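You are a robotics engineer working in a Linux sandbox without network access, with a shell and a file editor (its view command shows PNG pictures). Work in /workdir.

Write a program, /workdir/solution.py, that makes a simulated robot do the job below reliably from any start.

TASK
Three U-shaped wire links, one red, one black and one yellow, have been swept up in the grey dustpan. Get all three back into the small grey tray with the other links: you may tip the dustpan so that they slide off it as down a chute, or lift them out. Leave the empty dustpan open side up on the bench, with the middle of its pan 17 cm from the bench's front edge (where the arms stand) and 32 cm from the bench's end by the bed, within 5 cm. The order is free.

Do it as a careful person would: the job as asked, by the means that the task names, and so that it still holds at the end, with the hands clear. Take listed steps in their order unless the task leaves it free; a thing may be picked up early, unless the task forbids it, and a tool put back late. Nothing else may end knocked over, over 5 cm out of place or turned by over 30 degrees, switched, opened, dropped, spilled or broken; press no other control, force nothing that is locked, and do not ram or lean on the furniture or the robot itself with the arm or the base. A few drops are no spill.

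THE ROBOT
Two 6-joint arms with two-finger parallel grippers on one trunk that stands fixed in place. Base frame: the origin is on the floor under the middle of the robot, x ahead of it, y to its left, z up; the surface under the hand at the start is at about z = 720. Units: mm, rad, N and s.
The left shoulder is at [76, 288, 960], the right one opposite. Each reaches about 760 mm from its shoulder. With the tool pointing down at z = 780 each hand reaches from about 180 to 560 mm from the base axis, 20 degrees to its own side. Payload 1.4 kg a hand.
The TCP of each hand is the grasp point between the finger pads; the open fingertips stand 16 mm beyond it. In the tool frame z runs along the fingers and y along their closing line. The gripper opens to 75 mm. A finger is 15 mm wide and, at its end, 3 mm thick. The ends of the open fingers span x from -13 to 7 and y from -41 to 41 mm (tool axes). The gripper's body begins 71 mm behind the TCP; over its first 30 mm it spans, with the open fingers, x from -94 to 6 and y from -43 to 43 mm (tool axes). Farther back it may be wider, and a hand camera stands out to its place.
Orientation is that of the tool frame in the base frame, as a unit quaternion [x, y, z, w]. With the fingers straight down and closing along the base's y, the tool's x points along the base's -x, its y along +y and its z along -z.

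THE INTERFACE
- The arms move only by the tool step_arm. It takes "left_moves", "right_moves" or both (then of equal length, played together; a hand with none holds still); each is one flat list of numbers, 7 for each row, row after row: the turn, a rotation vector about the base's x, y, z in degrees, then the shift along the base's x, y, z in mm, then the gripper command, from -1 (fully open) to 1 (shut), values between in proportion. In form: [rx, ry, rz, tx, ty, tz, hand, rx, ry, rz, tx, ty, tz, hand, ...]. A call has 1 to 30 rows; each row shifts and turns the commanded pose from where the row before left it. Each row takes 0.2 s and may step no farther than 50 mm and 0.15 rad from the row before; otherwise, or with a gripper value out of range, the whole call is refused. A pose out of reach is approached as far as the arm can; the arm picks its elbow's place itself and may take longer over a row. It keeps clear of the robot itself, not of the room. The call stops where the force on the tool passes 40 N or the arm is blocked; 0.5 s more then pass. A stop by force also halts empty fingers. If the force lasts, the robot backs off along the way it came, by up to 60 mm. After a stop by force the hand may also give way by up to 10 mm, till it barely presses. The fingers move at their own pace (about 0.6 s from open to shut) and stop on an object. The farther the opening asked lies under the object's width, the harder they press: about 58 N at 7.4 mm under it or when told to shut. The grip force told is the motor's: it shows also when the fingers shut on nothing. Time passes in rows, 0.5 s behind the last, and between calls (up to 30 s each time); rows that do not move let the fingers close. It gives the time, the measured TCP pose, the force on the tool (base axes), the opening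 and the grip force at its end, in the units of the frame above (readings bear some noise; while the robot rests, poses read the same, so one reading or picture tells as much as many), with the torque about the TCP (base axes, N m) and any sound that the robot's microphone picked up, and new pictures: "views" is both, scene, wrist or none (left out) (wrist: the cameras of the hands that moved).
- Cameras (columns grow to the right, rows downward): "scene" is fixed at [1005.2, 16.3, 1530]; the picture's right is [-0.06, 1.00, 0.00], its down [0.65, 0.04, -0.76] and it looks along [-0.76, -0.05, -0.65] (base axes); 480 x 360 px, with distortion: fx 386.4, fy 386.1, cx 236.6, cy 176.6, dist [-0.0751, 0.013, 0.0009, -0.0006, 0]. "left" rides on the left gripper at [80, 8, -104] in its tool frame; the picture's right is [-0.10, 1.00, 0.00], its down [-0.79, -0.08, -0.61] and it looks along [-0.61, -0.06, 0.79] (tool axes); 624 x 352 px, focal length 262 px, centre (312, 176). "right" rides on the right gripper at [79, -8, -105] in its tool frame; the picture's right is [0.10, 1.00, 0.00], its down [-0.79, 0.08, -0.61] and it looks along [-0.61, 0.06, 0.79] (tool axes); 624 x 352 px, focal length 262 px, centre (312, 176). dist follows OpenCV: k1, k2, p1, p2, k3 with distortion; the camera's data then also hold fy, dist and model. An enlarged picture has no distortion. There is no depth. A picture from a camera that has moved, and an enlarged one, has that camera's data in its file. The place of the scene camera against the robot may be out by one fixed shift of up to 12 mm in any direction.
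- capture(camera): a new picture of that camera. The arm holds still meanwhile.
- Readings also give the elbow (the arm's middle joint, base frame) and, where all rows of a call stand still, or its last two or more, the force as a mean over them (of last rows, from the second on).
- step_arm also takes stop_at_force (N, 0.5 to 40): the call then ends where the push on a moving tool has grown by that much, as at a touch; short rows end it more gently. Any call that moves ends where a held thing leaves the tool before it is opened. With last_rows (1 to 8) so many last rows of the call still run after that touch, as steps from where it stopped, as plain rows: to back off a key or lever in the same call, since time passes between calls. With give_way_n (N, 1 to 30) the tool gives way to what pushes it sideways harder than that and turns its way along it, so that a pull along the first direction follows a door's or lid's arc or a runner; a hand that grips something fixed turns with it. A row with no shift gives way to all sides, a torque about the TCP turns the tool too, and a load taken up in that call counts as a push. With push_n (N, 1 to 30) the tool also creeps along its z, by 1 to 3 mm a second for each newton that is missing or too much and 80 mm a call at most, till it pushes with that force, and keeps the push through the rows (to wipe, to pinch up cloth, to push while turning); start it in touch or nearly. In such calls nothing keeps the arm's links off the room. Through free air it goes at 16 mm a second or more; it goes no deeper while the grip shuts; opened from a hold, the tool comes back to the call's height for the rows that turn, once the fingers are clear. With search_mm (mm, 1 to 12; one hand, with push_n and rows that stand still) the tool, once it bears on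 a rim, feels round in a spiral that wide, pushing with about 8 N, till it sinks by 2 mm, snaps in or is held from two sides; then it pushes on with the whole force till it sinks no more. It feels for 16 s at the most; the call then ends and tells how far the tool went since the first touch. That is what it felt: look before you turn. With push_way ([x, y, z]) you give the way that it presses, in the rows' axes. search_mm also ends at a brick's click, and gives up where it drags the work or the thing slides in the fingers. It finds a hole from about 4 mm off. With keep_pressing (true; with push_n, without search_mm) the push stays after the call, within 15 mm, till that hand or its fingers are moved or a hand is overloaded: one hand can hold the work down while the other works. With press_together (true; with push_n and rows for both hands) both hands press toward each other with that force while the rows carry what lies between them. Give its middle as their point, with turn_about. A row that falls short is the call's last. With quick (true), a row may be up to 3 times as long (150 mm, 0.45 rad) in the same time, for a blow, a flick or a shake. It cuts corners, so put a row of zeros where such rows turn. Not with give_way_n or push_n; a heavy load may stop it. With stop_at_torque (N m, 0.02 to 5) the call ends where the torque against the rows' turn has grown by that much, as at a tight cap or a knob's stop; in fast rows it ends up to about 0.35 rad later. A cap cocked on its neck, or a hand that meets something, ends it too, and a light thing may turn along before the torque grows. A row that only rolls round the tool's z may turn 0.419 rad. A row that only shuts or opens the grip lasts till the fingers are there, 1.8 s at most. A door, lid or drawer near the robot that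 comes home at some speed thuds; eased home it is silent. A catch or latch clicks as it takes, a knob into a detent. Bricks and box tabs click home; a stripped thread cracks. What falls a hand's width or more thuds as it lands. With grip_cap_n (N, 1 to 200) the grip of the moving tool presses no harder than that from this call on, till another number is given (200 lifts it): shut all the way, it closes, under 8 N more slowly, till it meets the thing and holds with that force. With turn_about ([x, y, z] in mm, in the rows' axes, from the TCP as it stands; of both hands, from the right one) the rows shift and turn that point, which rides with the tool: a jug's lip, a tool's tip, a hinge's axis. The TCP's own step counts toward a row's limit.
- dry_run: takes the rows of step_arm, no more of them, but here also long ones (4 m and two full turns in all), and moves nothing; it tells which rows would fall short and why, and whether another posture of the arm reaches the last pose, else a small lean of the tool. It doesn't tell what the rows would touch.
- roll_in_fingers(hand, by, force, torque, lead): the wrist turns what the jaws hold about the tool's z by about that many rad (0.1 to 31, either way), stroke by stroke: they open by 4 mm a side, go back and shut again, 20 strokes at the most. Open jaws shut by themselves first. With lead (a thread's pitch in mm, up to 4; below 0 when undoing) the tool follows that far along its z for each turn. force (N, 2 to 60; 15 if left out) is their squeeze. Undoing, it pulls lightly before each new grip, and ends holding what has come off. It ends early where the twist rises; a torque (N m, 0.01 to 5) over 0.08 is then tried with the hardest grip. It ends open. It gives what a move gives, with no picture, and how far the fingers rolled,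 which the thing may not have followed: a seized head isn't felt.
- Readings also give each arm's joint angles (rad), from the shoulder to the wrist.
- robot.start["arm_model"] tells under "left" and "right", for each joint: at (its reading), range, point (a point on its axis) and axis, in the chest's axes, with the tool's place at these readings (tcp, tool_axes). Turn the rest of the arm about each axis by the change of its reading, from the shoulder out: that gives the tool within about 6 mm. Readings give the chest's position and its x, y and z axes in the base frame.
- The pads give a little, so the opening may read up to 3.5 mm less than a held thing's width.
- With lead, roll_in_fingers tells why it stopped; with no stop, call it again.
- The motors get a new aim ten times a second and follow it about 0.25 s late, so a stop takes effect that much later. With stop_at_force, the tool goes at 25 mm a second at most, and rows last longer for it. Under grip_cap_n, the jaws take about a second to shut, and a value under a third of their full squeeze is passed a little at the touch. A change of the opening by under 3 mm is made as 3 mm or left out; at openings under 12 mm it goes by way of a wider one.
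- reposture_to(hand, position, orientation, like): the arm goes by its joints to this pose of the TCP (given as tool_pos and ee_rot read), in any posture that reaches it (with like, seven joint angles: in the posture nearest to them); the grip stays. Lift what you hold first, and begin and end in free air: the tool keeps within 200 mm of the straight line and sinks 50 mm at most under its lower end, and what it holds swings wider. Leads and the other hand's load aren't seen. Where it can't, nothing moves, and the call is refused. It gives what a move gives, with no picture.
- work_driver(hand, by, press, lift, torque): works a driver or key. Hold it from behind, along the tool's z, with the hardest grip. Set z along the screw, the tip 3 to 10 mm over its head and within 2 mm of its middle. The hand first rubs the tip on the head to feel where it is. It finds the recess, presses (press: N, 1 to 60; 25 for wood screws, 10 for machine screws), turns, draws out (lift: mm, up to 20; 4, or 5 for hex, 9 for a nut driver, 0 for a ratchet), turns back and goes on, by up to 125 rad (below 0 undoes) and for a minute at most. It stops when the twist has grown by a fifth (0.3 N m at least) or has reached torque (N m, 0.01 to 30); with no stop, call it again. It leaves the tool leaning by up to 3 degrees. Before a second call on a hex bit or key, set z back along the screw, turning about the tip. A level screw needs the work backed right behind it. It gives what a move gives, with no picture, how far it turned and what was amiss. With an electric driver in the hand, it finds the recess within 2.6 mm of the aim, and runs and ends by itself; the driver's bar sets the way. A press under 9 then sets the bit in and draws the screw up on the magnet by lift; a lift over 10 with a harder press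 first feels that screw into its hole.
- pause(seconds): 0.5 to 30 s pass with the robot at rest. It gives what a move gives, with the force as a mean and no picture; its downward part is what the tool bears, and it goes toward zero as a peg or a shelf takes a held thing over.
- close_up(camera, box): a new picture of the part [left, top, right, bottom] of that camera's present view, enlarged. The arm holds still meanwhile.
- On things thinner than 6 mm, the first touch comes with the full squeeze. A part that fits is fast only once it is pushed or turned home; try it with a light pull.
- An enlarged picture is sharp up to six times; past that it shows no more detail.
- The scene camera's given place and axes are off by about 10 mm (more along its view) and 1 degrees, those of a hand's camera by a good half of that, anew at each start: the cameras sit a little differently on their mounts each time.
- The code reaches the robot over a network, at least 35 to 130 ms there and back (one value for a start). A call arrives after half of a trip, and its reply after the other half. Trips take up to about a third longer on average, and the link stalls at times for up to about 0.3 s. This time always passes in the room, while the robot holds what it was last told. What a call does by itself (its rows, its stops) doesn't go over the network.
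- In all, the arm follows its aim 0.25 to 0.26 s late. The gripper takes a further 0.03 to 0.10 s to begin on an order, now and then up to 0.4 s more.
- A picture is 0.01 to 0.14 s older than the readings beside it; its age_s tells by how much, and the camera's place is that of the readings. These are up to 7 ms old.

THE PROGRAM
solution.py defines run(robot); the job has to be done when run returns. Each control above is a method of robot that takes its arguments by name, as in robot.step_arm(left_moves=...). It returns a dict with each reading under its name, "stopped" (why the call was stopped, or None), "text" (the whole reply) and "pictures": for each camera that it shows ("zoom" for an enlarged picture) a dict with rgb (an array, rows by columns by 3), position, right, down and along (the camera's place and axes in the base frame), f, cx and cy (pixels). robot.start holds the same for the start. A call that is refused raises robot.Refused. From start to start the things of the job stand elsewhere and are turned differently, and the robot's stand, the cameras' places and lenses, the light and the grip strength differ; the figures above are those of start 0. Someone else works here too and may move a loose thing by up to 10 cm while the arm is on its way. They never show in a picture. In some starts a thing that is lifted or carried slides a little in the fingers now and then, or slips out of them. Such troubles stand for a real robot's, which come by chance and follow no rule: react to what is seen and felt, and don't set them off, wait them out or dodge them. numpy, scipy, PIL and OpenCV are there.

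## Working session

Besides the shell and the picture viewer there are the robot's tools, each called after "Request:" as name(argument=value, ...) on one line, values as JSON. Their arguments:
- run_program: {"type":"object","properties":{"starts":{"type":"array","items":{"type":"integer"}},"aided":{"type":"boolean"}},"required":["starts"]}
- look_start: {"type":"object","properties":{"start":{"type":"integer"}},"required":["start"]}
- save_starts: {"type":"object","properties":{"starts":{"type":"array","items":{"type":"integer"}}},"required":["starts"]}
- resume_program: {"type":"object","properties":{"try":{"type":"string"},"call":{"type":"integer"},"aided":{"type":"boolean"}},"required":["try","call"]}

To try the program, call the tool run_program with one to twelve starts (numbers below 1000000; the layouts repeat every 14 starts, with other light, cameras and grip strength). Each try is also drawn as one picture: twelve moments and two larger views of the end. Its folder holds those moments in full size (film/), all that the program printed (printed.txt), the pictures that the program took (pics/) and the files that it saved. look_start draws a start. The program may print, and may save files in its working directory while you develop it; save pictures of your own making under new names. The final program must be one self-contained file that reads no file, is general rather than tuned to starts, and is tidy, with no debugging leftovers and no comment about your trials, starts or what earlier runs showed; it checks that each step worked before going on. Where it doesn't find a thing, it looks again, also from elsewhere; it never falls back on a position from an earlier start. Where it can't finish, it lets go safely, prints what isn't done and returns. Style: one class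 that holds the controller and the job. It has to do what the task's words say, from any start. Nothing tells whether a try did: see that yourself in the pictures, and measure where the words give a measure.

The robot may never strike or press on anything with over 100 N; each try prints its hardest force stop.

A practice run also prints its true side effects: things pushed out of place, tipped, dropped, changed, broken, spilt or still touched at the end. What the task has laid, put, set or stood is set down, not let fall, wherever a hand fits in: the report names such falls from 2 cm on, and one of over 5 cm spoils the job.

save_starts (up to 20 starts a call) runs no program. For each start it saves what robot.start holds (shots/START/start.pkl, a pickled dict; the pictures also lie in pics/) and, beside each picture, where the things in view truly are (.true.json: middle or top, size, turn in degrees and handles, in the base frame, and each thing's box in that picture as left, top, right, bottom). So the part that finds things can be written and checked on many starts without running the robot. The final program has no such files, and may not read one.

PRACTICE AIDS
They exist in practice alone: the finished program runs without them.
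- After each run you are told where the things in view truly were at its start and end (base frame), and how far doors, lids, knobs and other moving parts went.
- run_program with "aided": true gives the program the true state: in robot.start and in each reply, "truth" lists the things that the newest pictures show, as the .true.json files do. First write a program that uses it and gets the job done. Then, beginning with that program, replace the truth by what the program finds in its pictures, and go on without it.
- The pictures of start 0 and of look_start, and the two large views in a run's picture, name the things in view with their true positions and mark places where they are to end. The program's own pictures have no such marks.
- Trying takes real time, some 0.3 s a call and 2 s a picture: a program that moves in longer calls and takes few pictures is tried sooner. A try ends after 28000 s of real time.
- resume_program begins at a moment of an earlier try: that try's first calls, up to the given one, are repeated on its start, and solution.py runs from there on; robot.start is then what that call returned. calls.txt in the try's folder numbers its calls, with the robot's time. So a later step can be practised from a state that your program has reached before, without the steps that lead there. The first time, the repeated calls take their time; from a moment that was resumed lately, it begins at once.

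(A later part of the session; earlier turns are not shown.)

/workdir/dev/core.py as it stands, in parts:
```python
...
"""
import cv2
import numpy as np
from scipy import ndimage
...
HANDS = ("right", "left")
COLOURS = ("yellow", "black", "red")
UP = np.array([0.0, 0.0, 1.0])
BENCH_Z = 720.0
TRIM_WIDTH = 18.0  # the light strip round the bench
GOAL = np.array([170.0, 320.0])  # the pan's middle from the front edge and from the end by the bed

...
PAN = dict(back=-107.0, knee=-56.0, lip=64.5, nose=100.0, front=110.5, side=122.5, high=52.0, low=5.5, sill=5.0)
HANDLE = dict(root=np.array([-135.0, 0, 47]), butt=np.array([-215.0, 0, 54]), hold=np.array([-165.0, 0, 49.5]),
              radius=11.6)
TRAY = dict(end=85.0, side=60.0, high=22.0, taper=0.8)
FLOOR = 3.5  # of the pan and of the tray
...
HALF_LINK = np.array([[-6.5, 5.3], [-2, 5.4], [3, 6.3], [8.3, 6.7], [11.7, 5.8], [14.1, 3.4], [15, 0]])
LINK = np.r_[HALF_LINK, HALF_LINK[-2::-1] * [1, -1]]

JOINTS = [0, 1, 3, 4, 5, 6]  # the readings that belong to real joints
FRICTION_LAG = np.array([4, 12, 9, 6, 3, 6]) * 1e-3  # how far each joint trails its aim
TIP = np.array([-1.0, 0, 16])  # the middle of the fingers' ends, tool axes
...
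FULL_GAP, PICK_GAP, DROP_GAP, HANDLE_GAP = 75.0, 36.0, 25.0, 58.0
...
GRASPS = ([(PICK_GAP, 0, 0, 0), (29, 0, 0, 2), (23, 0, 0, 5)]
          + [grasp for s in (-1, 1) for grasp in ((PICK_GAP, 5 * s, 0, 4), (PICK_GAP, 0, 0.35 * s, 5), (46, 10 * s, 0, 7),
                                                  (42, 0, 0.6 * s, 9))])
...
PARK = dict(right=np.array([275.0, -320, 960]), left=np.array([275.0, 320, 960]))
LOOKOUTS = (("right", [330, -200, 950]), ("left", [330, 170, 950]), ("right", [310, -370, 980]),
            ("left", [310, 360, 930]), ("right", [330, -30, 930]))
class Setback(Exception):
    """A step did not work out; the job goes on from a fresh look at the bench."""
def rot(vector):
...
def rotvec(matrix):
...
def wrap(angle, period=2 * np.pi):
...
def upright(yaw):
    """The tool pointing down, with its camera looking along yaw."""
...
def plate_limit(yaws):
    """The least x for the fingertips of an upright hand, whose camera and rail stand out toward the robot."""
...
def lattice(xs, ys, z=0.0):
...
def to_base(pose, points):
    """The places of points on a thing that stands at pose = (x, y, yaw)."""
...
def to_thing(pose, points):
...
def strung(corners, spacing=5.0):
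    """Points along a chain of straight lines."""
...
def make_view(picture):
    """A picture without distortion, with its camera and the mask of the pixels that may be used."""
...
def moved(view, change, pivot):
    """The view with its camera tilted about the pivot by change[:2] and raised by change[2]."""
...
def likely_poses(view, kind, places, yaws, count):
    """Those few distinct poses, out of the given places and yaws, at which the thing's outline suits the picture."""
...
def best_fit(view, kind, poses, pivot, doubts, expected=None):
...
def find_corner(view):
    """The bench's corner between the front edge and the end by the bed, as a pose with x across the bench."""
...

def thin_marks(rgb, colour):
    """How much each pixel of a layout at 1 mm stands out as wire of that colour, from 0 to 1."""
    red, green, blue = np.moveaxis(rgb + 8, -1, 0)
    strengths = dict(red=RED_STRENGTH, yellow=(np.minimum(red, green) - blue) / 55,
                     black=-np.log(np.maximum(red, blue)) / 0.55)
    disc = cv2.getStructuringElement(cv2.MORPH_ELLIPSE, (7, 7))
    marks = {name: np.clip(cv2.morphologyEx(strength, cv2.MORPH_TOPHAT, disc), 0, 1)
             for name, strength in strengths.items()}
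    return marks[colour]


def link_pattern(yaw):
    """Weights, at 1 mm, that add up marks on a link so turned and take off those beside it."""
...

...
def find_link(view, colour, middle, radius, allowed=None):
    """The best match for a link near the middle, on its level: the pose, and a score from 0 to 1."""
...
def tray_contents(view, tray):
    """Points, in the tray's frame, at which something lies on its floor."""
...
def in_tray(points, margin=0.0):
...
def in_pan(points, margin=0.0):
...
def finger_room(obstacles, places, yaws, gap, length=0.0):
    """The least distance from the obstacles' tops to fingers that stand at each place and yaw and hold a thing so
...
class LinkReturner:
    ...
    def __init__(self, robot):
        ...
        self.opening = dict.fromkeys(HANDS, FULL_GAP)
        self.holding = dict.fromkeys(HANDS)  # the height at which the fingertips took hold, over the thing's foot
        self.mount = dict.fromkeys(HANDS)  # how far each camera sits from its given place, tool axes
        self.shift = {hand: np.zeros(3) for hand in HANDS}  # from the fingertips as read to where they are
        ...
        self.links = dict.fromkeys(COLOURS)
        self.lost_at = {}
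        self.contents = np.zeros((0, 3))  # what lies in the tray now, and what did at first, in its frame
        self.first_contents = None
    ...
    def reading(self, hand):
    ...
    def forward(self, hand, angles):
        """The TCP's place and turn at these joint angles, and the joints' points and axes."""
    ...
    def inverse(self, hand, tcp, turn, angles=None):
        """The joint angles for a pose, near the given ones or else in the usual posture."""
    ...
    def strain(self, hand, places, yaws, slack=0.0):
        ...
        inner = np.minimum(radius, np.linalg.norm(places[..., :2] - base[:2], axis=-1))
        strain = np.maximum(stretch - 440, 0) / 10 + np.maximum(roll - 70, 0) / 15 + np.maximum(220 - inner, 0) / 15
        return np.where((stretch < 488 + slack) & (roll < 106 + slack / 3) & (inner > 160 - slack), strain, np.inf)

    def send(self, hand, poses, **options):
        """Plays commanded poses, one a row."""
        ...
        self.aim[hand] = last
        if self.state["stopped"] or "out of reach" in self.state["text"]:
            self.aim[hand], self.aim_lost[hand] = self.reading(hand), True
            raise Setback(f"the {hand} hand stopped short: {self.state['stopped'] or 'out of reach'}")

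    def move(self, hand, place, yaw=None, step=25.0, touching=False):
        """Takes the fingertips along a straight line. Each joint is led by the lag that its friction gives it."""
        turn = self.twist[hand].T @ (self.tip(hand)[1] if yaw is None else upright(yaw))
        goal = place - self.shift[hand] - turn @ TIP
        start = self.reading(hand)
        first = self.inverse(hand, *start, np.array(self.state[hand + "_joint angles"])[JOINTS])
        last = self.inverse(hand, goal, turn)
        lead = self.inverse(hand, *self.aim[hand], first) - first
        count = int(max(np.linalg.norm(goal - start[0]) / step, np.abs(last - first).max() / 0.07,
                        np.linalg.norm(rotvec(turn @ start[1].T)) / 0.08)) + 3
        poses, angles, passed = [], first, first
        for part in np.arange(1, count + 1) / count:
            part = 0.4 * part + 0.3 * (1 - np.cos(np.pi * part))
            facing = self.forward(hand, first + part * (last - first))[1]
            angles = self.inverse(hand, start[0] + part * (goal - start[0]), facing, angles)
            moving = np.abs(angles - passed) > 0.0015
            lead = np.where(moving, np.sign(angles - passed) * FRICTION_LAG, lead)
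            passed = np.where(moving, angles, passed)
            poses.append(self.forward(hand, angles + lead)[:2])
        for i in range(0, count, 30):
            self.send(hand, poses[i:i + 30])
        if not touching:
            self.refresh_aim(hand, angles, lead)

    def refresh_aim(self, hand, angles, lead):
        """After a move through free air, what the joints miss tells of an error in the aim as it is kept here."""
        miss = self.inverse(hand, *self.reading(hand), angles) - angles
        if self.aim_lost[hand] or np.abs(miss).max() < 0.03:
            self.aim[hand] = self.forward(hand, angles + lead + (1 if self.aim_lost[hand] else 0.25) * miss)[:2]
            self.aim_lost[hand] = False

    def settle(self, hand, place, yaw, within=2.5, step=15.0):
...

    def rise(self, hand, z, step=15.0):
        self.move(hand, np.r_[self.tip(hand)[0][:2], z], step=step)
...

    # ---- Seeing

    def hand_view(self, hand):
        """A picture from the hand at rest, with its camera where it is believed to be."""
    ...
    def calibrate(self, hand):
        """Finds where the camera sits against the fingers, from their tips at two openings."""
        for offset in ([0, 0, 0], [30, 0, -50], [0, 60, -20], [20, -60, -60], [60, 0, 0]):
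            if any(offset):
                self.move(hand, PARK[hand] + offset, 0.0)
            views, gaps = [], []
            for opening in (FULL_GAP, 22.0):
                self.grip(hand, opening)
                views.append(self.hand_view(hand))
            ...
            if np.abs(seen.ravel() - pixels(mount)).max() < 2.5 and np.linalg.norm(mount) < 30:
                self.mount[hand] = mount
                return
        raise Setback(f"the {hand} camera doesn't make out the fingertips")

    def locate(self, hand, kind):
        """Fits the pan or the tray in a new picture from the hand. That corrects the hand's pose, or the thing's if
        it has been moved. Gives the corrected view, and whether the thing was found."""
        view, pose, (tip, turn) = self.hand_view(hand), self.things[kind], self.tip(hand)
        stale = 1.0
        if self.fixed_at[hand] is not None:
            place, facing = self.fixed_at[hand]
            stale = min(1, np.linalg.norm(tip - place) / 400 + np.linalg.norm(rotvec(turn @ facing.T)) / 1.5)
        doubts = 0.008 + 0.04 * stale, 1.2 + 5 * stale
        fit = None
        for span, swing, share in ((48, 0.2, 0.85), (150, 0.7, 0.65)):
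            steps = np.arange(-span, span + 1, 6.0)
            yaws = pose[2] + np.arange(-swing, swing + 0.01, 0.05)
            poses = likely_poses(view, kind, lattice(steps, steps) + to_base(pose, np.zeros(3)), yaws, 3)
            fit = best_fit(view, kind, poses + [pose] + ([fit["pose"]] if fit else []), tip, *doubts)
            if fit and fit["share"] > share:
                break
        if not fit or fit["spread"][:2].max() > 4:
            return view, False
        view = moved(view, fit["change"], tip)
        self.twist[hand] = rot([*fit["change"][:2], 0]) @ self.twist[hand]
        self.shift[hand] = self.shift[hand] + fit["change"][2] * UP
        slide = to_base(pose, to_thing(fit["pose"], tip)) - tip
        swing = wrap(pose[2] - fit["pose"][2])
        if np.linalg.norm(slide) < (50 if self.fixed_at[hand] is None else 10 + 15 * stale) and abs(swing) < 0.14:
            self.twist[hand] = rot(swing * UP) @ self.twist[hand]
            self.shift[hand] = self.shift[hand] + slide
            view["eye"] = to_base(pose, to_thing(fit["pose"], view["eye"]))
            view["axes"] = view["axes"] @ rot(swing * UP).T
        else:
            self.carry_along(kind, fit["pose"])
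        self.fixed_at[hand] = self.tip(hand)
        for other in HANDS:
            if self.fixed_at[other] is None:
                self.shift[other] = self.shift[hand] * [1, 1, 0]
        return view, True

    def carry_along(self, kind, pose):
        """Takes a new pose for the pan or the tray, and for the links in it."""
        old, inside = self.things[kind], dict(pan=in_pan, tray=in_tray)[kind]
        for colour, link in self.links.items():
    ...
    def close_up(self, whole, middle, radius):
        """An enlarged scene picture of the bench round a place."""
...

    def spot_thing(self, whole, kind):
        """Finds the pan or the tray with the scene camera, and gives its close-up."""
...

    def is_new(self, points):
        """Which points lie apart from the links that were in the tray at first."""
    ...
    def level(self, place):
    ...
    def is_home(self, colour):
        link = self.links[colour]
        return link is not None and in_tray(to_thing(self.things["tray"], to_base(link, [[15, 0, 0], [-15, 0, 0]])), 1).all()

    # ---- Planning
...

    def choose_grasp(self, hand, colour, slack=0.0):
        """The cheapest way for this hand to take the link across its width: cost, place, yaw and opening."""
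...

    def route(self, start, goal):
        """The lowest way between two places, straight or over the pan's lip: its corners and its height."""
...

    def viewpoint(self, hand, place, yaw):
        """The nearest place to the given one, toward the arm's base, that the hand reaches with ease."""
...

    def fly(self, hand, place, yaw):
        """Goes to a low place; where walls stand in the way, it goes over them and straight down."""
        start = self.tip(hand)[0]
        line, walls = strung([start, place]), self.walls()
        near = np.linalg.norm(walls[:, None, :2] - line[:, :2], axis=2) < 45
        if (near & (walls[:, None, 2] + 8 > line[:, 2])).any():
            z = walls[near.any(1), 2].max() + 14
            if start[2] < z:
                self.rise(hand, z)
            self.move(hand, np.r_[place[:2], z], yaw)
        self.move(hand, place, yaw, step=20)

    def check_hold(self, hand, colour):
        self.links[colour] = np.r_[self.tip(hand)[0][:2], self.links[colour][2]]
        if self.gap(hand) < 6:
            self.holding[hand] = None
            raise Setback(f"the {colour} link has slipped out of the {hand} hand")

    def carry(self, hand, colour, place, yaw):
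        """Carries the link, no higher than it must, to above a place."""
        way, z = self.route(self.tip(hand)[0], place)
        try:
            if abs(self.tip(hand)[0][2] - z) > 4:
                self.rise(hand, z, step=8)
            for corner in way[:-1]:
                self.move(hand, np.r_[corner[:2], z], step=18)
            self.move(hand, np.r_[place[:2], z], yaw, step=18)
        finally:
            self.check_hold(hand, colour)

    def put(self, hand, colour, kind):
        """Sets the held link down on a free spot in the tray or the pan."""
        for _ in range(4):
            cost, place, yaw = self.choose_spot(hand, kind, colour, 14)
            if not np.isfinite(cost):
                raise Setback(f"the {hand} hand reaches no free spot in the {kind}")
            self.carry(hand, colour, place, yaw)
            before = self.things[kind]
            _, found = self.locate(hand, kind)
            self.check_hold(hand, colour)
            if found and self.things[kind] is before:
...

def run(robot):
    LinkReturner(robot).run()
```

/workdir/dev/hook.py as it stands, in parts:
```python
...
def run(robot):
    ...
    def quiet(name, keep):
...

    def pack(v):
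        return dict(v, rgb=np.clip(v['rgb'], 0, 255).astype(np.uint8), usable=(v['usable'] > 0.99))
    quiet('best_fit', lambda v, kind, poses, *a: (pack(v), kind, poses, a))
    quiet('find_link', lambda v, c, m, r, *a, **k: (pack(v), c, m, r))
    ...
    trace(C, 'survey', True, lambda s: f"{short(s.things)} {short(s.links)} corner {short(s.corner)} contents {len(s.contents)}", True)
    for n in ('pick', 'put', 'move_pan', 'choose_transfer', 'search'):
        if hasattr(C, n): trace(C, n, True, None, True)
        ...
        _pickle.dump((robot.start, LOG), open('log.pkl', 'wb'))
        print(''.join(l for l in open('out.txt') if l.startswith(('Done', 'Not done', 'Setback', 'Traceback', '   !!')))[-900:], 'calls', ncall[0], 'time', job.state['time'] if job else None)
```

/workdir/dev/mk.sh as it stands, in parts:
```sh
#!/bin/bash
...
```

```bash
cd /workdir/dev; python - <<'EOF'
s=open('core.py').read()
def rep(a,b,n=1):
    global s
    assert s.count(a)>=1,a
    s=s.replace(a,b) if n==0 else s.replace(a,b,n)
def between(a,b,new):
    global s
    i=s.index(a); j=s.index(b,i)
    s=s[:i]+new+s[j:]

between('def thin_marks','def link_pattern','''def thin_marks(rgb, colour):
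    """How much each pixel of a layout at 1 mm stands out as wire of that colour, from 0 to 1."""
    red, green, blue = np.moveaxis(rgb + 8, -1, 0)
    strengths = ((red - green - 1.5 * np.maximum(green - blue, 0)) / (red + green) / 0.25,
                 (np.minimum(red, green) - blue) / 55, -np.log(np.maximum(red, blue)) / 0.55)
    disc = cv2.getStructuringElement(cv2.MORPH_ELLIPSE, (7, 7))
    red, yellow, dark = (np.clip(cv2.morphologyEx(strength, cv2.MORPH_TOPHAT, disc), 0, 1) for strength in strengths)
    return dict(red=red, yellow=yellow, black=dark * (1 - np.maximum(red, yellow)))[colour]


''')

rep('''        self.holding = dict.fromkeys(HANDS)  # the height at which the fingertips took hold, over the thing's foot
''','')
rep('''        self.lost_at = {}
''','''        self.last_seen = {}
        self.searches = Counter()  # for each link that is lost, how often the hands have looked for it
        self.failures = Counter()  # for each link and hand
''')
rep('import cv2\n','from collections import Counter\n\nimport cv2\n')

rep('''        strain = np.maximum(stretch - 440, 0) / 10 + np.maximum(roll - 70, 0) / 15 + np.maximum(220 - inner, 0) / 15
        return np.where((stretch < 488 + slack) & (roll < 106 + slack / 3) & (inner > 160 - slack), strain, np.inf)
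''','''        clear = places[..., 0] - plate_limit(yaws)
        strain = np.maximum([(stretch - 440) / 10, (roll - 70) / 15, (220 - inner) / 15, (20 - clear) / 3], 0).sum(0)
        reached = (stretch < 488 + slack) & (roll < 106 + slack / 3) & (inner > 160 - slack) & (clear > 12 - slack / 2)
        return np.where(reached, strain, np.inf)
''')
rep('''        if self.state["stopped"] or "out of reach" in self.state["text"]:
            self.aim[hand], self.aim_lost[hand] = self.reading(hand), True
            raise Setback(f"the {hand} hand stopped short: {self.state['stopped'] or 'out of reach'}")
''','''        if self.state["stopped"] or "out of reach" in self.state["text"]:
            self.aim[hand], self.aim_lost[hand] = self.reading(hand), not self.state["stopped"]
        if self.state["stopped"]:
            raise Setback(self.state["stopped"])
''')
between('    def move(self','    def refresh_aim','''    def move(self, hand, place, yaw=None, step=25.0, touching=False):
        """Takes the fingertips along a straight line, bent only to keep off the robot's base plate. Each joint is led
        by the lag that its friction gives it."""
        turn = self.twist[hand].T @ (self.tip(hand)[1] if yaw is None else upright(yaw))
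        goal = place - self.shift[hand] - turn @ TIP
        start = self.reading(hand)
        first = self.inverse(hand, *start, np.array(self.state[hand + "_joint angles"])[JOINTS])
        last = self.inverse(hand, goal, turn)
        lead = self.inverse(hand, *self.aim[hand], first) - first
        count = int(max(np.linalg.norm(goal - start[0]) / step, np.abs(last - first).max() / 0.07,
                        np.linalg.norm(rotvec(turn @ start[1].T)) / 0.08)) + 3
        poses, angles, passed = [], first, first
        for part in np.arange(1, count + 1) / count:
            part = 0.4 * part + 0.3 * (1 - np.cos(np.pi * part))
            tcp, facing = start[0] + part * (goal - start[0]), self.forward(hand, first + part * (last - first))[1]
            least = plate_limit(np.arctan2(-facing[1, 0], -facing[0, 0])) + 10
            tcp[0] += np.clip(least - tcp[0], 0, 150 * min(part, 1 - part))
            angles = self.inverse(hand, tcp, facing, angles)
            moving = np.abs(angles - passed) > 0.0015
            lead = np.where(moving, np.sign(angles - passed) * FRICTION_LAG, lead)
            passed = np.where(moving, angles, passed)
            poses.append(self.forward(hand, angles + lead)[:2])
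        for i in range(0, count, 30):
            self.send(hand, poses[i:i + 30])
        if not touching:
            self.refresh_aim(hand, angles, lead)
        if np.linalg.norm(self.tip(hand)[0] - place) > 25:
            raise Setback(f"the {hand} hand doesn't get to {np.round(place)}")

''')
between('    def rise(self','    # ---- Seeing','''    def nearest_reached(self, hand, place, yaw, slack=10.0):
        """The nearest place to the given one, at its height, at which the hand can stand."""
        steps = np.arange(-140, 141, 4.0)
        offsets = lattice(steps, steps).reshape(-1, 3)
        cost = np.linalg.norm(offsets, axis=1) + 1e-3 * self.strain(hand, place + offsets, np.full(len(offsets), yaw), slack)
        if not np.isfinite(cost.min()):
            raise Setback(f"the {hand} hand can't get near {np.round(place)}")
        return place + offsets[cost.argmin()]

    def rise(self, hand, z, step=15.0):
        self.move(hand, np.r_[self.tip(hand)[0][:2], z], step=step)

    def grip(self, hand, opening, force=20.0):
        self.opening[hand] = opening
        self.send(hand, [self.aim[hand]] * 2, grip_cap_n=force)

    def park(self, hand):
        """Opens the hand if it is shut, lifts it clear and takes it to its own side."""
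        if self.opening[hand] == 0:
            self.grip(hand, max(DROP_GAP, 1.7 * self.gap(hand)))
        place, turn = self.tip(hand)
        if np.linalg.norm(place - PARK[hand]) < 45:
            return
        if place[2] < BENCH_Z + 40:
            self.rise(hand, BENCH_Z + 45)
        if place[2] < BENCH_Z + 85:
            inward = np.r_[self.arms[hand]["points"][0][:2] - place[:2], 0]
            self.move(hand, np.r_[place[:2], BENCH_Z + 95] + inward * 0.03 * (np.linalg.norm(inward) > 420))
        self.move(hand, PARK[hand], 0.0, step=32)

''')
rep('''        for offset in ([0, 0, 0], [30, 0, -50], [0, 60, -20], [20, -60, -60], [60, 0, 0]):
            if any(offset):
                self.move(hand, PARK[hand] + offset, 0.0)
''','''        for offset in ([0, 0, 0], [30, 0, -50], [0, 60, -20], [20, -60, -60], [60, 0, 0]):
            if self.mount[hand] is not None:
                return
            if np.linalg.norm(self.tip(hand)[0] - PARK[hand] - offset) > 20:
                self.move(hand, PARK[hand] + offset, 0.0)
''')
rep('''                self.mount[hand] = mount
                return
        raise Setback(f"the {hand} camera doesn't make out the fingertips")''','''                self.mount[hand] = mount
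        if self.mount[hand] is None:
            raise Setback(f"the {hand} camera doesn't make out the fingertips")''')

between('    def locate(self','    def carry_along','''    def locate(self, hand, kind):
        """Fits the pan or the tray in a new picture from the hand. That corrects the hand's pose, or the thing's if
        it has been moved. Gives the corrected view, and whether the thing was found."""
        view, pose, (tip, turn) = self.hand_view(hand), self.things[kind], self.tip(hand)
        stale, leeway = 1.0, 60.0
        if self.fixed_at[hand] is not None:
            place, facing = self.fixed_at[hand]
            stale = min(1, np.linalg.norm(tip - place) / 400 + np.linalg.norm(rotvec(turn @ facing.T)) / 1.5)
            leeway = 12 + 24 * stale
        camera_doubts = 0.008 + 0.04 * stale, 1.2 + 5 * stale

        def candidates(span, swing):
            steps, yaws = np.arange(-span, span + 1, 6.0), pose[2] + np.arange(-swing, swing + 0.01, 0.05)
            return likely_poses(view, kind, lattice(steps, steps) + to_base(pose, np.zeros(3)), yaws, 3)

        fit = best_fit(view, kind, candidates(48, 0.2) + [pose], tip, (leeway / 2.5, 0.05, *camera_doubts), pose)
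        if not fit or fit["share"] < 0.85:
            far = best_fit(view, kind, candidates(150, 0.7), tip, (60, 0.5, *camera_doubts))
            if far and far["spread"][:2].max() < 4 and (not fit or far["merit"] > fit["merit"] + 15):
                fit = far
        if not fit:
            return view, False
        view = moved(view, fit["change"], tip)
        self.twist[hand] = rot([*fit["change"][:2], 0]) @ self.twist[hand]
        self.shift[hand] = self.shift[hand] + fit["change"][2] * UP
        slide = to_base(pose, to_thing(fit["pose"], tip)) - tip
        swing = wrap(pose[2] - fit["pose"][2])
        if np.linalg.norm(slide) < leeway and abs(swing) < 0.14:
            self.twist[hand] = rot(swing * UP) @ self.twist[hand]
            self.shift[hand] = self.shift[hand] + slide
            view["eye"] = to_base(pose, to_thing(fit["pose"], view["eye"]))
            view["axes"] = view["axes"] @ rot(swing * UP).T
        else:
            self.carry_along(kind, fit["pose"])
        self.fixed_at[hand] = self.tip(hand)
        for other in HANDS:
            if self.fixed_at[other] is None:
                self.shift[other] = self.shift[hand] * [1, 1, 0]
        return view, fit["spread"][:2].max() < 6

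''')

between('    def spot_thing(self','    def is_new(self','''    def spot_thing(self, view, kind, enlarge):
        """Finds the pan or the tray anywhere on the bench. Gives the view in which it was measured, or None."""
        places = lattice(np.arange(120, 600, 8.0), np.arange(-560, 620, 8.0), BENCH_Z).reshape(-1, 3)
        if kind == "tray" and self.things["pan"] is not None:
            places = places[~in_pan(to_thing(self.things["pan"], places), -30)]
        period, doubts = 2 * np.pi if kind == "pan" else np.pi, (60, 0.5, 1e-5 if enlarge else 0.04, 8)
        poses = likely_poses(view, kind, places, np.arange(0, period, 0.075), 3)
        fit = best_fit(view, kind, poses, view["eye"], doubts)
        if fit and enlarge:
            middle, radius = ([-40, 0, 10], 200) if kind == "pan" else ([0, 0, 10], 125)
            view = self.close_up(view, to_base(fit["pose"], middle), radius)
            fit = best_fit(view, kind, [fit["pose"]], view["eye"], doubts)
        if not fit or fit["merit"] < 25:
            return None
        # Where the fit has changed the camera's height, the camera slides along its ray to the thing instead.
        view = moved(view, [*fit["change"][:2], 0], view["eye"])
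        ray = to_base(fit["pose"], -fit["change"][2] * UP) - view["eye"]
        place = view["eye"] + ray * (BENCH_Z - view["eye"][2]) / ray[2]
        yaw = fit["pose"][2]
        if self.things[kind] is not None:
            yaw = self.things[kind][2] + wrap(yaw - self.things[kind][2], period)
        self.carry_along(kind, np.r_[place[:2], yaw])
        return dict(view, eye=place - ray)

    def survey(self):
        """Finds the bench's corner, the pan, the tray and the three links: with the scene camera, and with the hands'
        cameras what that doesn't show."""
        whole = make_view(self.robot.capture(camera="scene")["pictures"]["scene"])
        if self.corner is None:
            self.corner = find_corner(whole)
        views = {kind: self.spot_thing(whole, kind, True) for kind in self.things}
        for hand, place in LOOKOUTS:
            if all(views.values()) and self.corner is not None:
                break
            self.look_from_above(hand, np.array(place, float), views)
        if not all(views.values()):
            raise Setback("no camera shows both the dustpan and the tray")
        self.contents = tray_contents(views["tray"], self.things["tray"])
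        if self.first_contents is None:
            self.first_contents = self.contents
        for colour in COLOURS:
            if self.links[colour] is not None:
                self.last_seen[colour] = to_base(self.links[colour], np.zeros(3))
            self.links[colour] = self.seek_link(colour, whole, views)
        for colour in COLOURS:
            if self.links[colour] is None and self.searches[colour] < 2:
                self.search_by_hand(colour)

    def look_from_above(self, hand, place, views):
        """Looks with a hand's camera for the corner and for those things that have no view yet."""
        self.calibrate(hand)
        self.move(hand, place, 0.0, step=32)
        view = self.hand_view(hand)
        for kind in views:
            views[kind] = views[kind] or self.spot_thing(view, kind, False)
        if self.corner is None and views["pan"]:
            view, found = self.locate(hand, "pan")
            self.corner = find_corner(view) if found else None
        self.park(hand)

    def haunts(self, colour):
        """The places round which a link is looked for: where it was, the tray, the pan and the bench between them."""
        pan, tray = to_base(self.things["pan"], [PAN["front"], 0, 0]), to_base(self.things["tray"], np.zeros(3))
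        places = [tray, to_base(self.things["pan"], np.zeros(3)), (pan + tray) / 2]
        return [self.last_seen[colour]] * (colour in self.last_seen) + places

    def seek_link(self, colour, whole, views):
        """Looks for a link in the views of the pan and the tray, then in close-ups of the bench."""
        pan, tray = self.things["pan"], self.things["tray"]
        searches = [(views["pan"], pan, 165, lambda points: in_pan(to_thing(pan, points))),
                    (views["tray"], tray, 100, lambda points: in_tray(to_thing(tray, points)) & self.is_new(points))]
        link, score = max((find_link(view, colour, to_base(pose, FLOOR * UP), radius, allowed)
                           for view, pose, radius, allowed in searches), key=lambda match: match[1])
        if score < SURE:
            haunts = self.haunts(colour)
            for middle in haunts[:-3] + haunts[-1:]:
                match = find_link(self.close_up(whole, middle, 150), colour, middle, 130, self.is_new)
                link, score = max((link, score), match, key=lambda match: match[1])
        return link if score > SURE else None

    def search_by_hand(self, colour):
        """Looks for a lost link from close above, with the camera first on one side and then on the other."""
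        self.searches[colour] += 1
        for place in self.haunts(colour):
            hand = "left" if place[1] > 0 else "right"
            self.calibrate(hand)
            outward = np.arctan2(*(place - self.arms[hand]["points"][0])[1::-1])
            for yaw in (outward - 0.9, outward + 0.9):
                self.move(hand, self.nearest_reached(hand, place + 110 * UP, yaw), yaw, step=32)
                view, _ = self.locate(hand, self.nearest_thing(place))
                if self.sight_link(colour, view, place, 150):
                    self.searches[colour] = 0
                    self.park(hand)
                    return
            self.park(hand)

    def sight_link(self, colour, view, place, radius):
        """Looks for a link round a place in a hand's view, and notes where it lies."""
        for _ in range(2):
            middle = self.level(place)
            place, score = find_link(view, colour, middle, radius, self.is_new)
            if score < LIKELY:
                return False
            if abs(self.level(place)[2] - middle[2]) < 1:
                break
        self.links[colour] = place
        return True

    def nearest_thing(self, place):
        return min(self.things, key=lambda kind: np.linalg.norm(self.things[kind][:2] - place[:2]))

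''')
rep('''LINK = np.r_[''','''LIKELY, SURE = 0.45, 0.6  # scores of a match with a link
LINK = np.r_[''')
rep('''        link = self.links[colour]
        return link is not None and in_tray(to_thing(self.things["tray"], to_base(link, [[15, 0, 0], [-15, 0, 0]])), 1).all()
''','''        if self.links[colour] is None:
            return False
        ends = to_base(self.links[colour], [[14, 0, 0], [-14, 0, 0]])
        return in_tray(to_thing(self.things["tray"], ends)).all()
''')

between('    def choose_grasp(self','    def route(self','''    def choose_grasp(self, hand, colour, slack):
        """The cheapest way for this hand to take the link: cost, place, yaw and opening."""
        link, obstacles, options = self.links[colour], self.obstacles(colour), []
        for gap, aside, swing, cost in GRASPS:
            place = self.level(to_base(link, [3, aside, 0]))
            for yaw in link[2] + swing + np.array([0, np.pi]):
                room = finger_room(obstacles, place[None], np.array([yaw]), gap)[0]
                options.append((cost + self.strain(hand, place, yaw, slack) + max(0, 5 - room) * 2, place, yaw, gap))
        return min(options, key=lambda option: option[0])

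    def spots(self, kind, colour):
        """Places and yaws at which a link may be set down, with their costs: in the tray, or for the other hand in
        the pan or on the bench before its lip. A cramped spot costs more, as does one near the bench's edge."""
        if kind == "tray":
            local, gap = lattice(np.arange(-60, 61, 6), np.arange(-36, 37, 6), FLOOR), DROP_GAP
        else:
            local, gap = lattice(np.r_[-50:41:10, 140:201:10], np.arange(-70, 71, 10)), PICK_GAP
        places = np.array([self.level(place) for place in to_base(self.things[kind], local.reshape(-1, 3))])
        extra = 8.0 * (places[:, 2] == BENCH_Z)
        if self.corner is not None:
            extra += np.maximum(25 - to_thing(self.corner, places)[:, 0], 0) / 4
        yaws, obstacles = np.radians(np.arange(0, 360, 15)), self.obstacles(colour)
        room = np.concatenate([finger_room(obstacles, places, np.full(len(places), yaw), gap, 40) for yaw in yaws])
        cost = np.where(room > 1, np.maximum(15 - room, 0) ** 2 / 10, np.inf) + np.tile(extra, len(yaws))
        return np.tile(places, (len(yaws), 1)), np.repeat(yaws, len(places)), cost

    def choose_spot(self, hand, colour, kind, slack, spots=None):
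        """The cheapest spot for this hand: cost, place and yaw."""
        places, yaws, cost = spots or self.spots(kind, colour)
        cost = cost + self.strain(hand, places, yaws, slack)
        cost += np.linalg.norm(places - self.level(self.links[colour]), axis=1) / 100
        cost += np.abs(wrap(yaws - self.links[colour][2], np.pi)) / 3
        if kind == "pan":
            other = OTHER[hand]
            cost += np.minimum(self.strain(other, places, yaws, -8), self.strain(other, places, yaws + np.pi, -8))
        best = cost.argmin()
        return cost[best], places[best], yaws[best]

    def choose_transfer(self, colour):
        """Which hand takes the link, and whether to the tray or to the pan for the other hand; None if neither can."""
        spots = {kind: self.spots(kind, colour) for kind in self.things}
        for slack in (0.0, 14.0):
            options = []
            for hand in HANDS:
                take = self.choose_grasp(hand, colour, slack)[0] + 4 * self.failures[colour, hand]
                direct, relay, onward = (self.choose_spot(who, colour, kind, slack, spots[kind])[0]
                                         for who, kind in ((hand, "tray"), (hand, "pan"), (OTHER[hand], "tray")))
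                options += [(take + direct, hand, "tray"), (take + relay + onward + 6, hand, "pan")]
            cost, hand, kind = min(options)
            if np.isfinite(cost):
                return hand, kind
        return None

''')
rep('''COLOURS =''','''OTHER = dict(right="left", left="right")
COLOURS =''')

between('    def viewpoint(self','def run(robot)','''    def fly(self, hand, place, yaw):
        """Goes to a low place; where walls stand in the way, it goes over them and straight down."""
        start = self.tip(hand)[0]
        line, walls = strung([start, place]), self.walls()
        near = np.linalg.norm(walls[:, None, :2] - line[:, :2], axis=2) < 45
        if (near & (walls[:, None, 2] + 8 > line[:, 2])).any():
            z = walls[near.any(1), 2].max() + 14
            if start[2] < z:
                self.rise(hand, z)
            self.move(hand, np.r_[place[:2], z], yaw)
        self.move(hand, place, yaw, step=20)

    def aim_at(self, hand, colour, radius):
        """Looks at the link from where the hand is, and gives the place, yaw and opening at which to take it."""
        view, _ = self.locate(hand, self.nearest_thing(self.links[colour]))
        if not self.sight_link(colour, view, self.links[colour], radius):
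            raise Setback(f"the {hand} hand doesn't see the {colour} link")
        cost, *grasp = self.choose_grasp(hand, colour, 18)
        if not np.isfinite(cost):
            raise Setback(f"the {colour} link is out of the {hand} hand's reach")
        return grasp

    def pick(self, hand, colour):
        """Takes the link from above, looking from two heights on the way down. Gives the place and yaw of the grasp."""
        self.calibrate(hand)
        _, place, yaw, self.opening[hand] = self.choose_grasp(hand, colour, 14)
        self.move(hand, self.nearest_reached(hand, place + 105 * UP, yaw), yaw, step=32)
        place, yaw, self.opening[hand] = self.aim_at(hand, colour, 130)
        for _ in range(4):
            self.fly(hand, place + 30 * UP, yaw)
            before = yaw
            place, yaw, self.opening[hand] = self.aim_at(hand, colour, 60)
            if np.linalg.norm((self.tip(hand)[0] - place)[:2]) < 14 and abs(wrap(yaw - before)) < 0.7:
                break
        else:
            raise Setback(f"the {hand} hand doesn't come to rest over the {colour} link")
        self.settle(hand, place + 12 * UP, yaw)
        for press in (2, 6, 10):
            self.move(hand, place - press * UP, yaw, step=5, touching=True)
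            if self.tip(hand)[0][2] > place[2] - press + 3:
                break
        self.grip(hand, 0.0, 16.0)
        if not 7 < self.gap(hand) < 24:
            raise Setback(f"the {hand} hand has missed the {colour} link")
        return place, yaw

    def carry(self, hand, colour, place, yaw):
        """Carries the link, no higher than it must, to above a place."""
        start = self.tip(hand)[0]
        way, z = self.route(start, place)
        z = max(z, min(start[2], BENCH_Z + TRAY["high"] + 14))
        try:
            if z > start[2] + 4:
                self.rise(hand, z, step=8)
            for corner in way[:-1]:
                self.move(hand, np.r_[corner[:2], z], step=18)
            self.move(hand, np.r_[place[:2], z], yaw, step=18)
        finally:
            self.check_hold(hand, colour)

    def check_hold(self, hand, colour):
        tip, turn = self.tip(hand)
        self.links[colour] = np.r_[tip[:2], np.arctan2(turn[1, 0], turn[0, 0])]
        if self.gap(hand) < 6:
            raise Setback(f"the {colour} link has slipped out of the {hand} hand")

    def find_spot(self, hand, colour, kind):
        """Carries the link over the tray or the pan, checks where that stands, and gives a free place and a yaw."""
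        found = False
        for attempt in range(5):
            cost, place, yaw = self.choose_spot(hand, colour, kind, 14)
            if not np.isfinite(cost):
                raise Setback(f"the {hand} hand reaches no free spot in the {kind}")
            if found:
                return place, yaw
            if attempt % 2:
                place = self.nearest_reached(hand, self.level(self.things[kind]), yaw)
            self.carry(hand, colour, place, yaw)
            before = self.things[kind]
            found = self.locate(hand, kind)[1] and self.things[kind] is before
        raise Setback(f"the {hand} hand doesn't see the {kind}")

    def set_down(self, hand, colour, place, yaw):
        if np.linalg.norm((self.tip(hand)[0] - place)[:2]) > 25:
            self.carry(hand, colour, place, yaw)
        self.settle(hand, np.r_[place[:2], self.tip(hand)[0][2]], yaw, within=3.5)
        self.move(hand, place + 5 * UP, yaw, step=8, touching=True)
        self.check_hold(hand, colour)
        self.grip(hand, DROP_GAP)

    def transfer(self, hand, colour, kind):
        """Takes a link to the tray, or to a spot for the other hand. If that fails, it is put back where it lay."""
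        print(f"The {hand} hand takes the {colour} link " + ("to the tray." if kind == "tray" else "to the other."))
        self.failures[colour, hand] += 1
        origin = self.pick(hand, colour)
        self.failures[colour, hand] -= 1
        try:
            spot = self.find_spot(hand, colour, kind)
        except Setback:
            if self.gap(hand) > 6:
                self.failures[colour, hand] += 1
                self.set_down(hand, colour, *origin)
            raise
        self.set_down(hand, colour, *spot)

    def pan_goal(self):
        """Where the pan is to stand, square to the bench."""
        yaw = self.things["pan"][2]
        return np.r_[to_base(self.corner, [*GOAL, 0])[:2], yaw - wrap(yaw - self.corner[2], np.pi / 2)]

    def pan_is_home(self):
        if self.corner is None or self.things["pan"] is None:
            return False
        return np.linalg.norm((self.pan_goal() - self.things["pan"])[:2]) < 15

    def move_pan(self):
        """Takes the dustpan by its handle and carries it, just off the bench, to its place."""
        def grasp(pose, flip):
            return to_base(pose, HANDLE["hold"] - TIP[2] * UP), pose[2] + flip

        print("The dustpan goes to its place.")
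        ends = self.things["pan"], self.pan_goal()
        cost, hand, flip = min((sum(self.strain(hand, *grasp(pose, flip), 14) for pose in ends) + flip, hand, flip)
                               for hand in HANDS for flip in (0, np.pi))
        if not np.isfinite(cost):
            raise Setback("no hand reaches the dustpan's handle")
        self.calibrate(hand)
        self.opening[hand] = HANDLE_GAP
        for height in (100, 42):
            before = self.things["pan"]
            place, yaw = grasp(before, flip)
            self.move(hand, self.nearest_reached(hand, place + height * UP, yaw), yaw, step=32)
            if not self.locate(hand, "pan")[1] or self.things["pan"] is not before:
                raise Setback("the dustpan isn't where it was seen")
        self.settle(hand, place + height * UP, yaw, within=4)
        self.settle(hand, place, yaw, within=3.5, step=12)
        self.grip(hand, 0.0, 35.0)
        if not 16 < self.gap(hand) < 30:
            raise Setback(f"the {hand} hand has missed the dustpan's handle")
        goal, yaw = grasp(self.pan_goal(), flip)
        try:
            self.move(hand, place + 7 * UP, step=5, touching=True)
            self.move(hand, goal + 7 * UP, yaw, step=12, touching=True)
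        finally:
            if self.gap(hand) > 10:
                self.move(hand, np.r_[self.tip(hand)[0][:2], goal[2]], step=5, touching=True)
            self.grip(hand, HANDLE_GAP)

    def left_to_do(self):
        undone = [f"the {colour} link isn't " + ("found" if self.links[colour] is None else "in the tray")
                  for colour in COLOURS if not self.is_home(colour)]
        return undone + ["the dustpan isn't in its place"] * (not self.pan_is_home())

    def next_step(self):
        """Does the next thing that can be done, if any is left. The pan comes last, unless it holds links that no
        hand reaches where it stands."""
        away = [colour for colour in COLOURS if self.links[colour] is not None and not self.is_home(colour)]
        for colour in sorted(away, key=lambda colour: sum(self.failures[colour, hand] for hand in HANDS)):
            plan = self.choose_transfer(colour)
            if plan:
                self.transfer(plan[0], colour, plan[1])
                return True
        if self.corner is not None and not self.pan_is_home():
            self.move_pan()
            return True
        return any(self.links[colour] is None and self.searches[colour] < 2 for colour in COLOURS)

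    def withdraw(self):
        """Takes both hands clear, the lower one first."""
        for hand in sorted(HANDS, key=lambda hand: self.tip(hand)[0][2]):
            self.park(hand)

    def run(self):
        for rounds_left in range(ROUNDS, -1, -1):
            try:
                self.withdraw()
                self.survey()
                if not rounds_left or not self.next_step():
                    break
            except Setback as setback:
                print(f"Setback: {setback}.")
        undone = self.left_to_do()
        print("Not done: " + "; ".join(undone) + "." if undone else
              "Done: the three links lie in the tray and the dustpan stands in its place.")


''')
rep('''GOAL = np''','''ROUNDS = 30  # of looking and doing, before the job is given up
GOAL = np''')
open('core.py','w').write(s)
h=open('hook.py').read()
h=h.replace("('pick', 'put', 'move_pan', 'choose_transfer', 'search')","('pick', 'find_spot', 'set_down', 'move_pan', 'search_by_hand', 'look_from_above')")
h=h.replace("quiet('best_fit', lambda v, kind, poses, *a: (pack(v), kind, poses, a))","quiet('best_fit', lambda v, kind, poses, *a: (pack(v), kind, poses, a))")
h=h.replace("""        return dict(v, rgb=np.clip(v['rgb'], 0, 255).astype(np.uint8), usable=(v['usable'] > 0.99))""","""        key = id(v['rgb'])
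        if key not in packed or packed[key][0] is not v['rgb']:
            packed[key] = v['rgb'], np.clip(v['rgb'], 0, 255).astype(np.uint8), np.packbits(v['usable'] > 0.99)
        return dict(v, rgb=packed[key][1], usable=packed[key][2])""").replace("    def pack(v):","    packed = {}\n\n    def pack(v):")
h=h.replace("[-900:]","[-500:]").replace("('Done', 'Not done', 'Setback', 'Traceback', '   !!')","('Done', 'Not done', 'Setback', 'Traceback')")
open('hook.py','w').write(h)
EOF
python -c "import core"; awk 'length>120{print FILENAME": "FNR}' core.py
cat > t8.py <<'EOF'
from core import *
from lg import *
np.set_printoptions(suppress=True,linewidth=200,precision=2)
def unpack(v):
    u=v['usable']
    if u.ndim==1: u=np.unpackbits(u)[:v['rgb'].shape[0]*v['rgb'].shape[1]].reshape(v['rgb'].shape[:2])
    return dict(v,rgb=v['rgb'].astype(np.float32),usable=u.astype(np.float32))
if __name__=='__main__':
  for run in sys.argv[1:]:
    st,L=load(run); rows=[]
    for e in L:
        if e[0]=='find_link':
            v,c,m,r=e[2]; v=unpack(v)
            if e[1]>70: break
            old=e[3]; link,sc=find_link(v,c,m,r)
            l2,s2=find_link(v,c,m,r,lambda p:np.linalg.norm(p[...,:2]-link[:2],axis=-1)>14)
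            rows.append(f"{e[1]}{c[0]}{r}:{old[1]:.2f}/{sc:.2f}/{s2:.2f}")
    print(run,*rows)
EOF
python t8.py 006_start0 007_start1 007_start2 007_start3 007_start5
```

```text
core.py: 41
core.py: 520
006_start0 5y165:0.96/0.96/0.50 5y100:0.15/0.30/0.22 5b165:0.90/0.85/0.41 5b100:0.27/0.39/0.26 5r165:0.98/0.98/0.42 5r100:0.16/0.42/0.25 32y165:0.96/0.96/0.50 32y100:0.16/0.30/0.23 32b165:0.90/0.85/0.41 32b100:0.28/0.39/0.27 32r165:0.98/0.98/0.42 32r100:0.16/0.42/0.25 59y165:0.96/0.96/0.51 59y100:0.16/0.30/0.23 59b165:0.90/0.85/0.41 59b100:0.27/0.38/0.28 59r165:0.98/0.98/0.42 59r100:0.16/0.42/0.25
007_start1 5y165:0.94/0.94/0.52 5y100:0.11/0.23/0.16 5b165:0.92/0.90/0.38 5b100:0.26/0.36/0.28 5r165:0.94/0.94/0.39 5r100:0.14/0.39/0.21 11y130:0.98/0.98/0.41 13y60:0.97/0.97/0.40 29y165:0.12/0.55/0.52 29y100:0.60/0.60/0.45 29b165:0.92/0.90/0.40 29b100:0.27/0.33/0.29 29r165:0.93/0.93/0.39 29r100:0.13/0.38/0.21 31b130:0.90/0.85/0.34 33b60:0.91/0.84/0.35 50y165:0.12/0.55/0.51 50y100:0.60/0.60/0.44 50b165:0.36/0.35/0.32 50b100:0.80/0.73/0.35 50r165:0.94/0.94/0.40 50r100:0.12/0.39/0.20 52r130:0.97/0.97/0.43 54r60:0.98/0.98/0.42 69y165:0.12/0.55/0.50 69y100:0.60/0.60/0.44 69b165:0.37/0.36/0.32 69b100:0.80/0.74/0.34 69r165:0.96/0.96/0.41 69r100:0.12/0.38/0.20
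007_start2 5y165:0.83/0.83/0.47 5y100:0.11/0.15/0.15 5b165:0.92/0.86/0.36 5b100:0.23/0.23/0.22 5r165:0.89/0.89/0.36 5r100:0.14/0.21/0.17 11y130:0.93/0.93/0.35 13y60:0.93/0.93/0.37 28y165:0.06/0.47/0.30 28y100:0.98/0.98/0.42 28b165:0.91/0.84/0.36 28b100:0.27/0.25/0.22 28r165:0.89/0.89/0.36 28r100:0.15/0.21/0.17 30b130:0.87/0.83/0.34 32b60:0.86/0.80/0.34 47y165:0.06/0.48/0.31 47y100:0.96/0.96/0.37 47b165:0.17/0.29/0.27 47b100:0.91/0.83/0.36 47r165:0.90/0.90/0.35 47r100:0.14/0.20/0.16 53r130:0.96/0.96/0.43 55r60:0.97/0.97/0.39
007_start3 5y165:0.95/0.95/0.42 5y100:0.09/0.13/0.12 5b165:0.88/0.82/0.36 5b100:0.27/0.40/0.35 5r165:0.97/0.97/0.39 5r100:0.20/0.41/0.23 11y130:0.88/0.88/0.38 13y60:0.96/0.96/0.41 28y165:0.07/0.37/0.28 28y100:0.94/0.94/0.38 28b165:0.90/0.83/0.39 28b100:0.27/0.42/0.30 28r165:0.97/0.97/0.39 28r100:0.19/0.42/0.22 30b130:0.87/0.83/0.35 32b60:0.89/0.85/0.37
007_start5 5y165:0.84/0.84/0.54 5y100:0.11/0.21/0.15 5b165:0.91/0.87/0.38 5b100:0.28/0.36/0.35 5r165:0.91/0.91/0.35 5r100:0.14/0.37/0.23 11y130:0.97/0.97/0.40 13y60:0.97/0.97/0.43 28y165:0.07/0.54/0.39 28y100:0.95/0.95/0.40 28b165:0.91/0.87/0.38 28b100:0.27/0.36/0.35 28r165:0.90/0.90/0.36 28r100:0.14/0.37/0.24 30b130:0.90/0.86/0.39 32b60:0.85/0.78/0.35 50y165:0.08/0.54/0.39 50y100:0.94/0.94/0.40 50b165:0.18/0.34/0.31 50b100:0.76/0.72/0.36 50r165:0.88/0.88/0.39 50r100:0.14/0.39/0.21 61r130:0.97/0.97/0.39 63r60:0.98/0.98/0.41
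```

```bash
cd /workdir/dev; cat > t9.py <<'EOF'
from t8 import *
for run in sys.argv[1:]:
    st,L=load(run); rows=[]
    for e in L:
        if e[0]=='best_fit' and e[2][1]=='tray' and e[3] and e[2][0]['rgb'].shape[1]==624 and e[2][0]['eye'][2]<1100:
            v=unpack(e[2][0]); piv=e[2][3][0]; f=e[3]
            v=moved(v,f['change'],piv); m=to_base(f['pose'],FLOOR*UP)
            o=f'{e[1]}:'
            for c in COLOURS:
                l,sc=find_link(v,c,m,100,lambda p:(np.linalg.norm(p[...,:2]-piv[:2],axis=-1)>0))
                o+=f' {c[0]}{sc:.2f}{to_thing(f["pose"],np.r_[l[:2],720])[:2].round().astype(int)}'
            print(run,o)
EOF
python t9.py 006_start0 007_start1 007_start2 007_start3 007_start4 007_start5 007_start6
```

```text
006_start0 105: y0.30[-42 -24] b0.34[-4 32] r0.50[-58  33]
006_start0 150: y0.96[-48 -25] b0.58[-45 -24] r0.49[-58  33]
006_start0 189: y0.25[64 -6] b0.41[  0 -25] r0.25[65 -6]
007_start1 20: y0.24[-43 -28] b0.34[-86 -45] r0.32[-56  31]
007_start1 40: y0.79[-60 -38] b0.33[ 17 -56] r0.11[-22 -39]
007_start1 84: y0.78[-59 -39] b0.80[-23 -26] r0.28[ 24 -12]
007_start2 19: y0.28[-59  27] b0.27[  9 -32] r0.31[ 58 -33]
007_start2 38: y0.36[-44  27] b0.37[  8 -33] r0.33[ 58 -30]
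007_start3 19: y0.29[29  0] b0.39[  5 -33] r0.06[-42 -28]
007_start3 41: y0.65[19 19] b0.45[  5 -32] r0.06[-46 -15]
007_start3 45: y0.41[18 21] b0.46[  6 -32] r0.06[-45 -14]
007_start4 22: y0.34[-47  16] b0.29[-64  56] r0.34[ 62 -32]
007_start5 19: y0.25[-64  -5] b0.34[-5 35] r0.40[-62  32]
007_start5 41: y0.97[-37 -18] b0.35[-7 33] r0.04[65 67]
007_start6 19: y0.26[-34  10] b0.40[ -2 -34] r0.08[-107   50]
```

```bash
cd /workdir/dev; cat > ed.py <<'EOF'
class Ed:
    def __init__(s,p='/workdir/dev/core.py'): s.p=p; s.s=open(p).read()
    def rep(s,a,b,n=1):
        assert s.s.count(a)>=1,a
        s.s=s.s.replace(a,b) if n==0 else s.s.replace(a,b,n)
    def between(s,a,b,new):
        i=s.s.index(a); j=s.s.index(b,i); s.s=s.s[:i]+new+s.s[j:]
    def save(s):
        open(s.p,'w').write(s.s)
        for i,l in enumerate(s.s.split('\n')):
            if len(l)>120: print('long',i+1,l)
        compile(s.s,s.p,'exec')
EOF
python - <<'EOF'
from ed import Ed
e=Ed()
e.between('    def seek_link(self','    def search_by_hand','''    def match_link(self, view, colour, middle, radius):
        """The best match for a link in a view. A match counts for less where another link is known to lie."""
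        others = [link[:2] for name, link in self.links.items() if name != colour and link is not None]
        taken = np.vstack([to_base(self.things["tray"], self.first_contents)[:, :2], *others])
        return find_link(view, colour, self.level(middle), radius, taken)

    def seek_link(self, colour, whole, views):
        """Looks for a link in the views of the pan and the tray, then in close-ups of the bench."""
        matches = [self.match_link(views[kind], colour, self.things[kind], radius)
                   for kind, radius in (("pan", 125), ("tray", 90))]
        if max(score for _, score in matches) < 0.7:
            haunts = self.haunts(colour)
            matches += [self.match_link(self.close_up(whole, middle, 150), colour, middle, 130)
                        for middle in haunts[:-3] + haunts[-1:]]
        link, score = max(matches, key=lambda match: match[1])
        return link if score > SURE else None

''')
e.rep('if self.sight_link(colour, view, place, 150):','if self.sight_link(colour, view, place, 150, SURE):')
e.between('    def sight_link(self','    def nearest_thing','''    def sight_link(self, colour, view, place, radius, least):
        """Looks for a link round a place in a hand's view, and notes where it lies. A link that lies on another
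        level than that place is measured anew."""
        for _ in range(2):
            z = self.level(place)[2]
            place, score = self.match_link(view, colour, place, radius)
            if score < least:
                return False
            if abs(self.level(place)[2] - z) < 1:
                break
        self.links[colour] = place
        return True

''')
e.rep('self.sight_link(colour, view, self.links[colour], radius)','self.sight_link(colour, view, self.links[colour], radius, LIKELY)')
e.between('    def is_new(self','    def level(self','')
e.rep('def find_link(view, colour, middle, radius, allowed=None):\n    """The best match for a link near the middle, on its level: the pose, and a score from 0 to 1."""','def find_link(view, colour, middle, radius, taken):\n    """The best match for a link near the middle, on its level: the pose, and a score from 0 to 1 that is cut near\n    the taken places."""')
e.rep('''    if allowed is not None:
        scores *= allowed(points)
''','''    scores *= np.where(KDTree(taken).query(points[..., :2], distance_upper_bound=10)[0] < 10, 0.75, 1.0)
''')
e.rep('from scipy.spatial.transform','from scipy.spatial import KDTree\nfrom scipy.spatial.transform')
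e.rep('''GRASPS = ([(PICK_GAP, 0, 0, 0), (29, 0, 0, 2), (23, 0, 0, 5)]
          + [grasp for s in (-1, 1) for grasp in ((PICK_GAP, 5 * s, 0, 4), (PICK_GAP, 0, 0.35 * s, 5), (46, 10 * s, 0, 7),
                                                  (42, 0, 0.6 * s, 9))])
''','''GRASPS = [(PICK_GAP, 0, 0, 0), (29, 0, 0, 2), (23, 0, 0, 5), (PICK_GAP, 5, 0, 4), (PICK_GAP, -5, 0, 4), (46, 10, 0, 7),
          (46, -10, 0, 7), (PICK_GAP, 0, 0.35, 5), (PICK_GAP, 0, -0.35, 5), (42, 0, 0.6, 9), (42, 0, -0.6, 9)]
''')
e.rep('''        offsets = lattice(steps, steps).reshape(-1, 3)
        cost = np.linalg.norm(offsets, axis=1) + 1e-3 * self.strain(hand, place + offsets, np.full(len(offsets), yaw), slack)
        if not np.isfinite(cost.min()):
            raise Setback(f"the {hand} hand can't get near {np.round(place)}")
        return place + offsets[cost.argmin()]
''','''        offsets = lattice(steps, steps).reshape(-1, 3)
        offsets = offsets[np.isfinite(self.strain(hand, place + offsets, np.full(len(offsets), yaw), 10))]
        if not len(offsets):
            raise Setback(f"the {hand} hand can't get near {np.round(place)}")
        return place + offsets[np.linalg.norm(offsets, axis=1).argmin()]
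''')
e.rep('def nearest_reached(self, hand, place, yaw, slack=10.0):','def nearest_reached(self, hand, place, yaw):')
e.rep("        place, turn = self.tip(hand)\n        if np.linalg.norm(place - PARK","        place = self.tip(hand)[0]\n        if np.linalg.norm(place - PARK")
e.save()
EOF
./mk.sh; cd ..; rm -rf runs/00[2-4]_*
```

```text
(no output)
```

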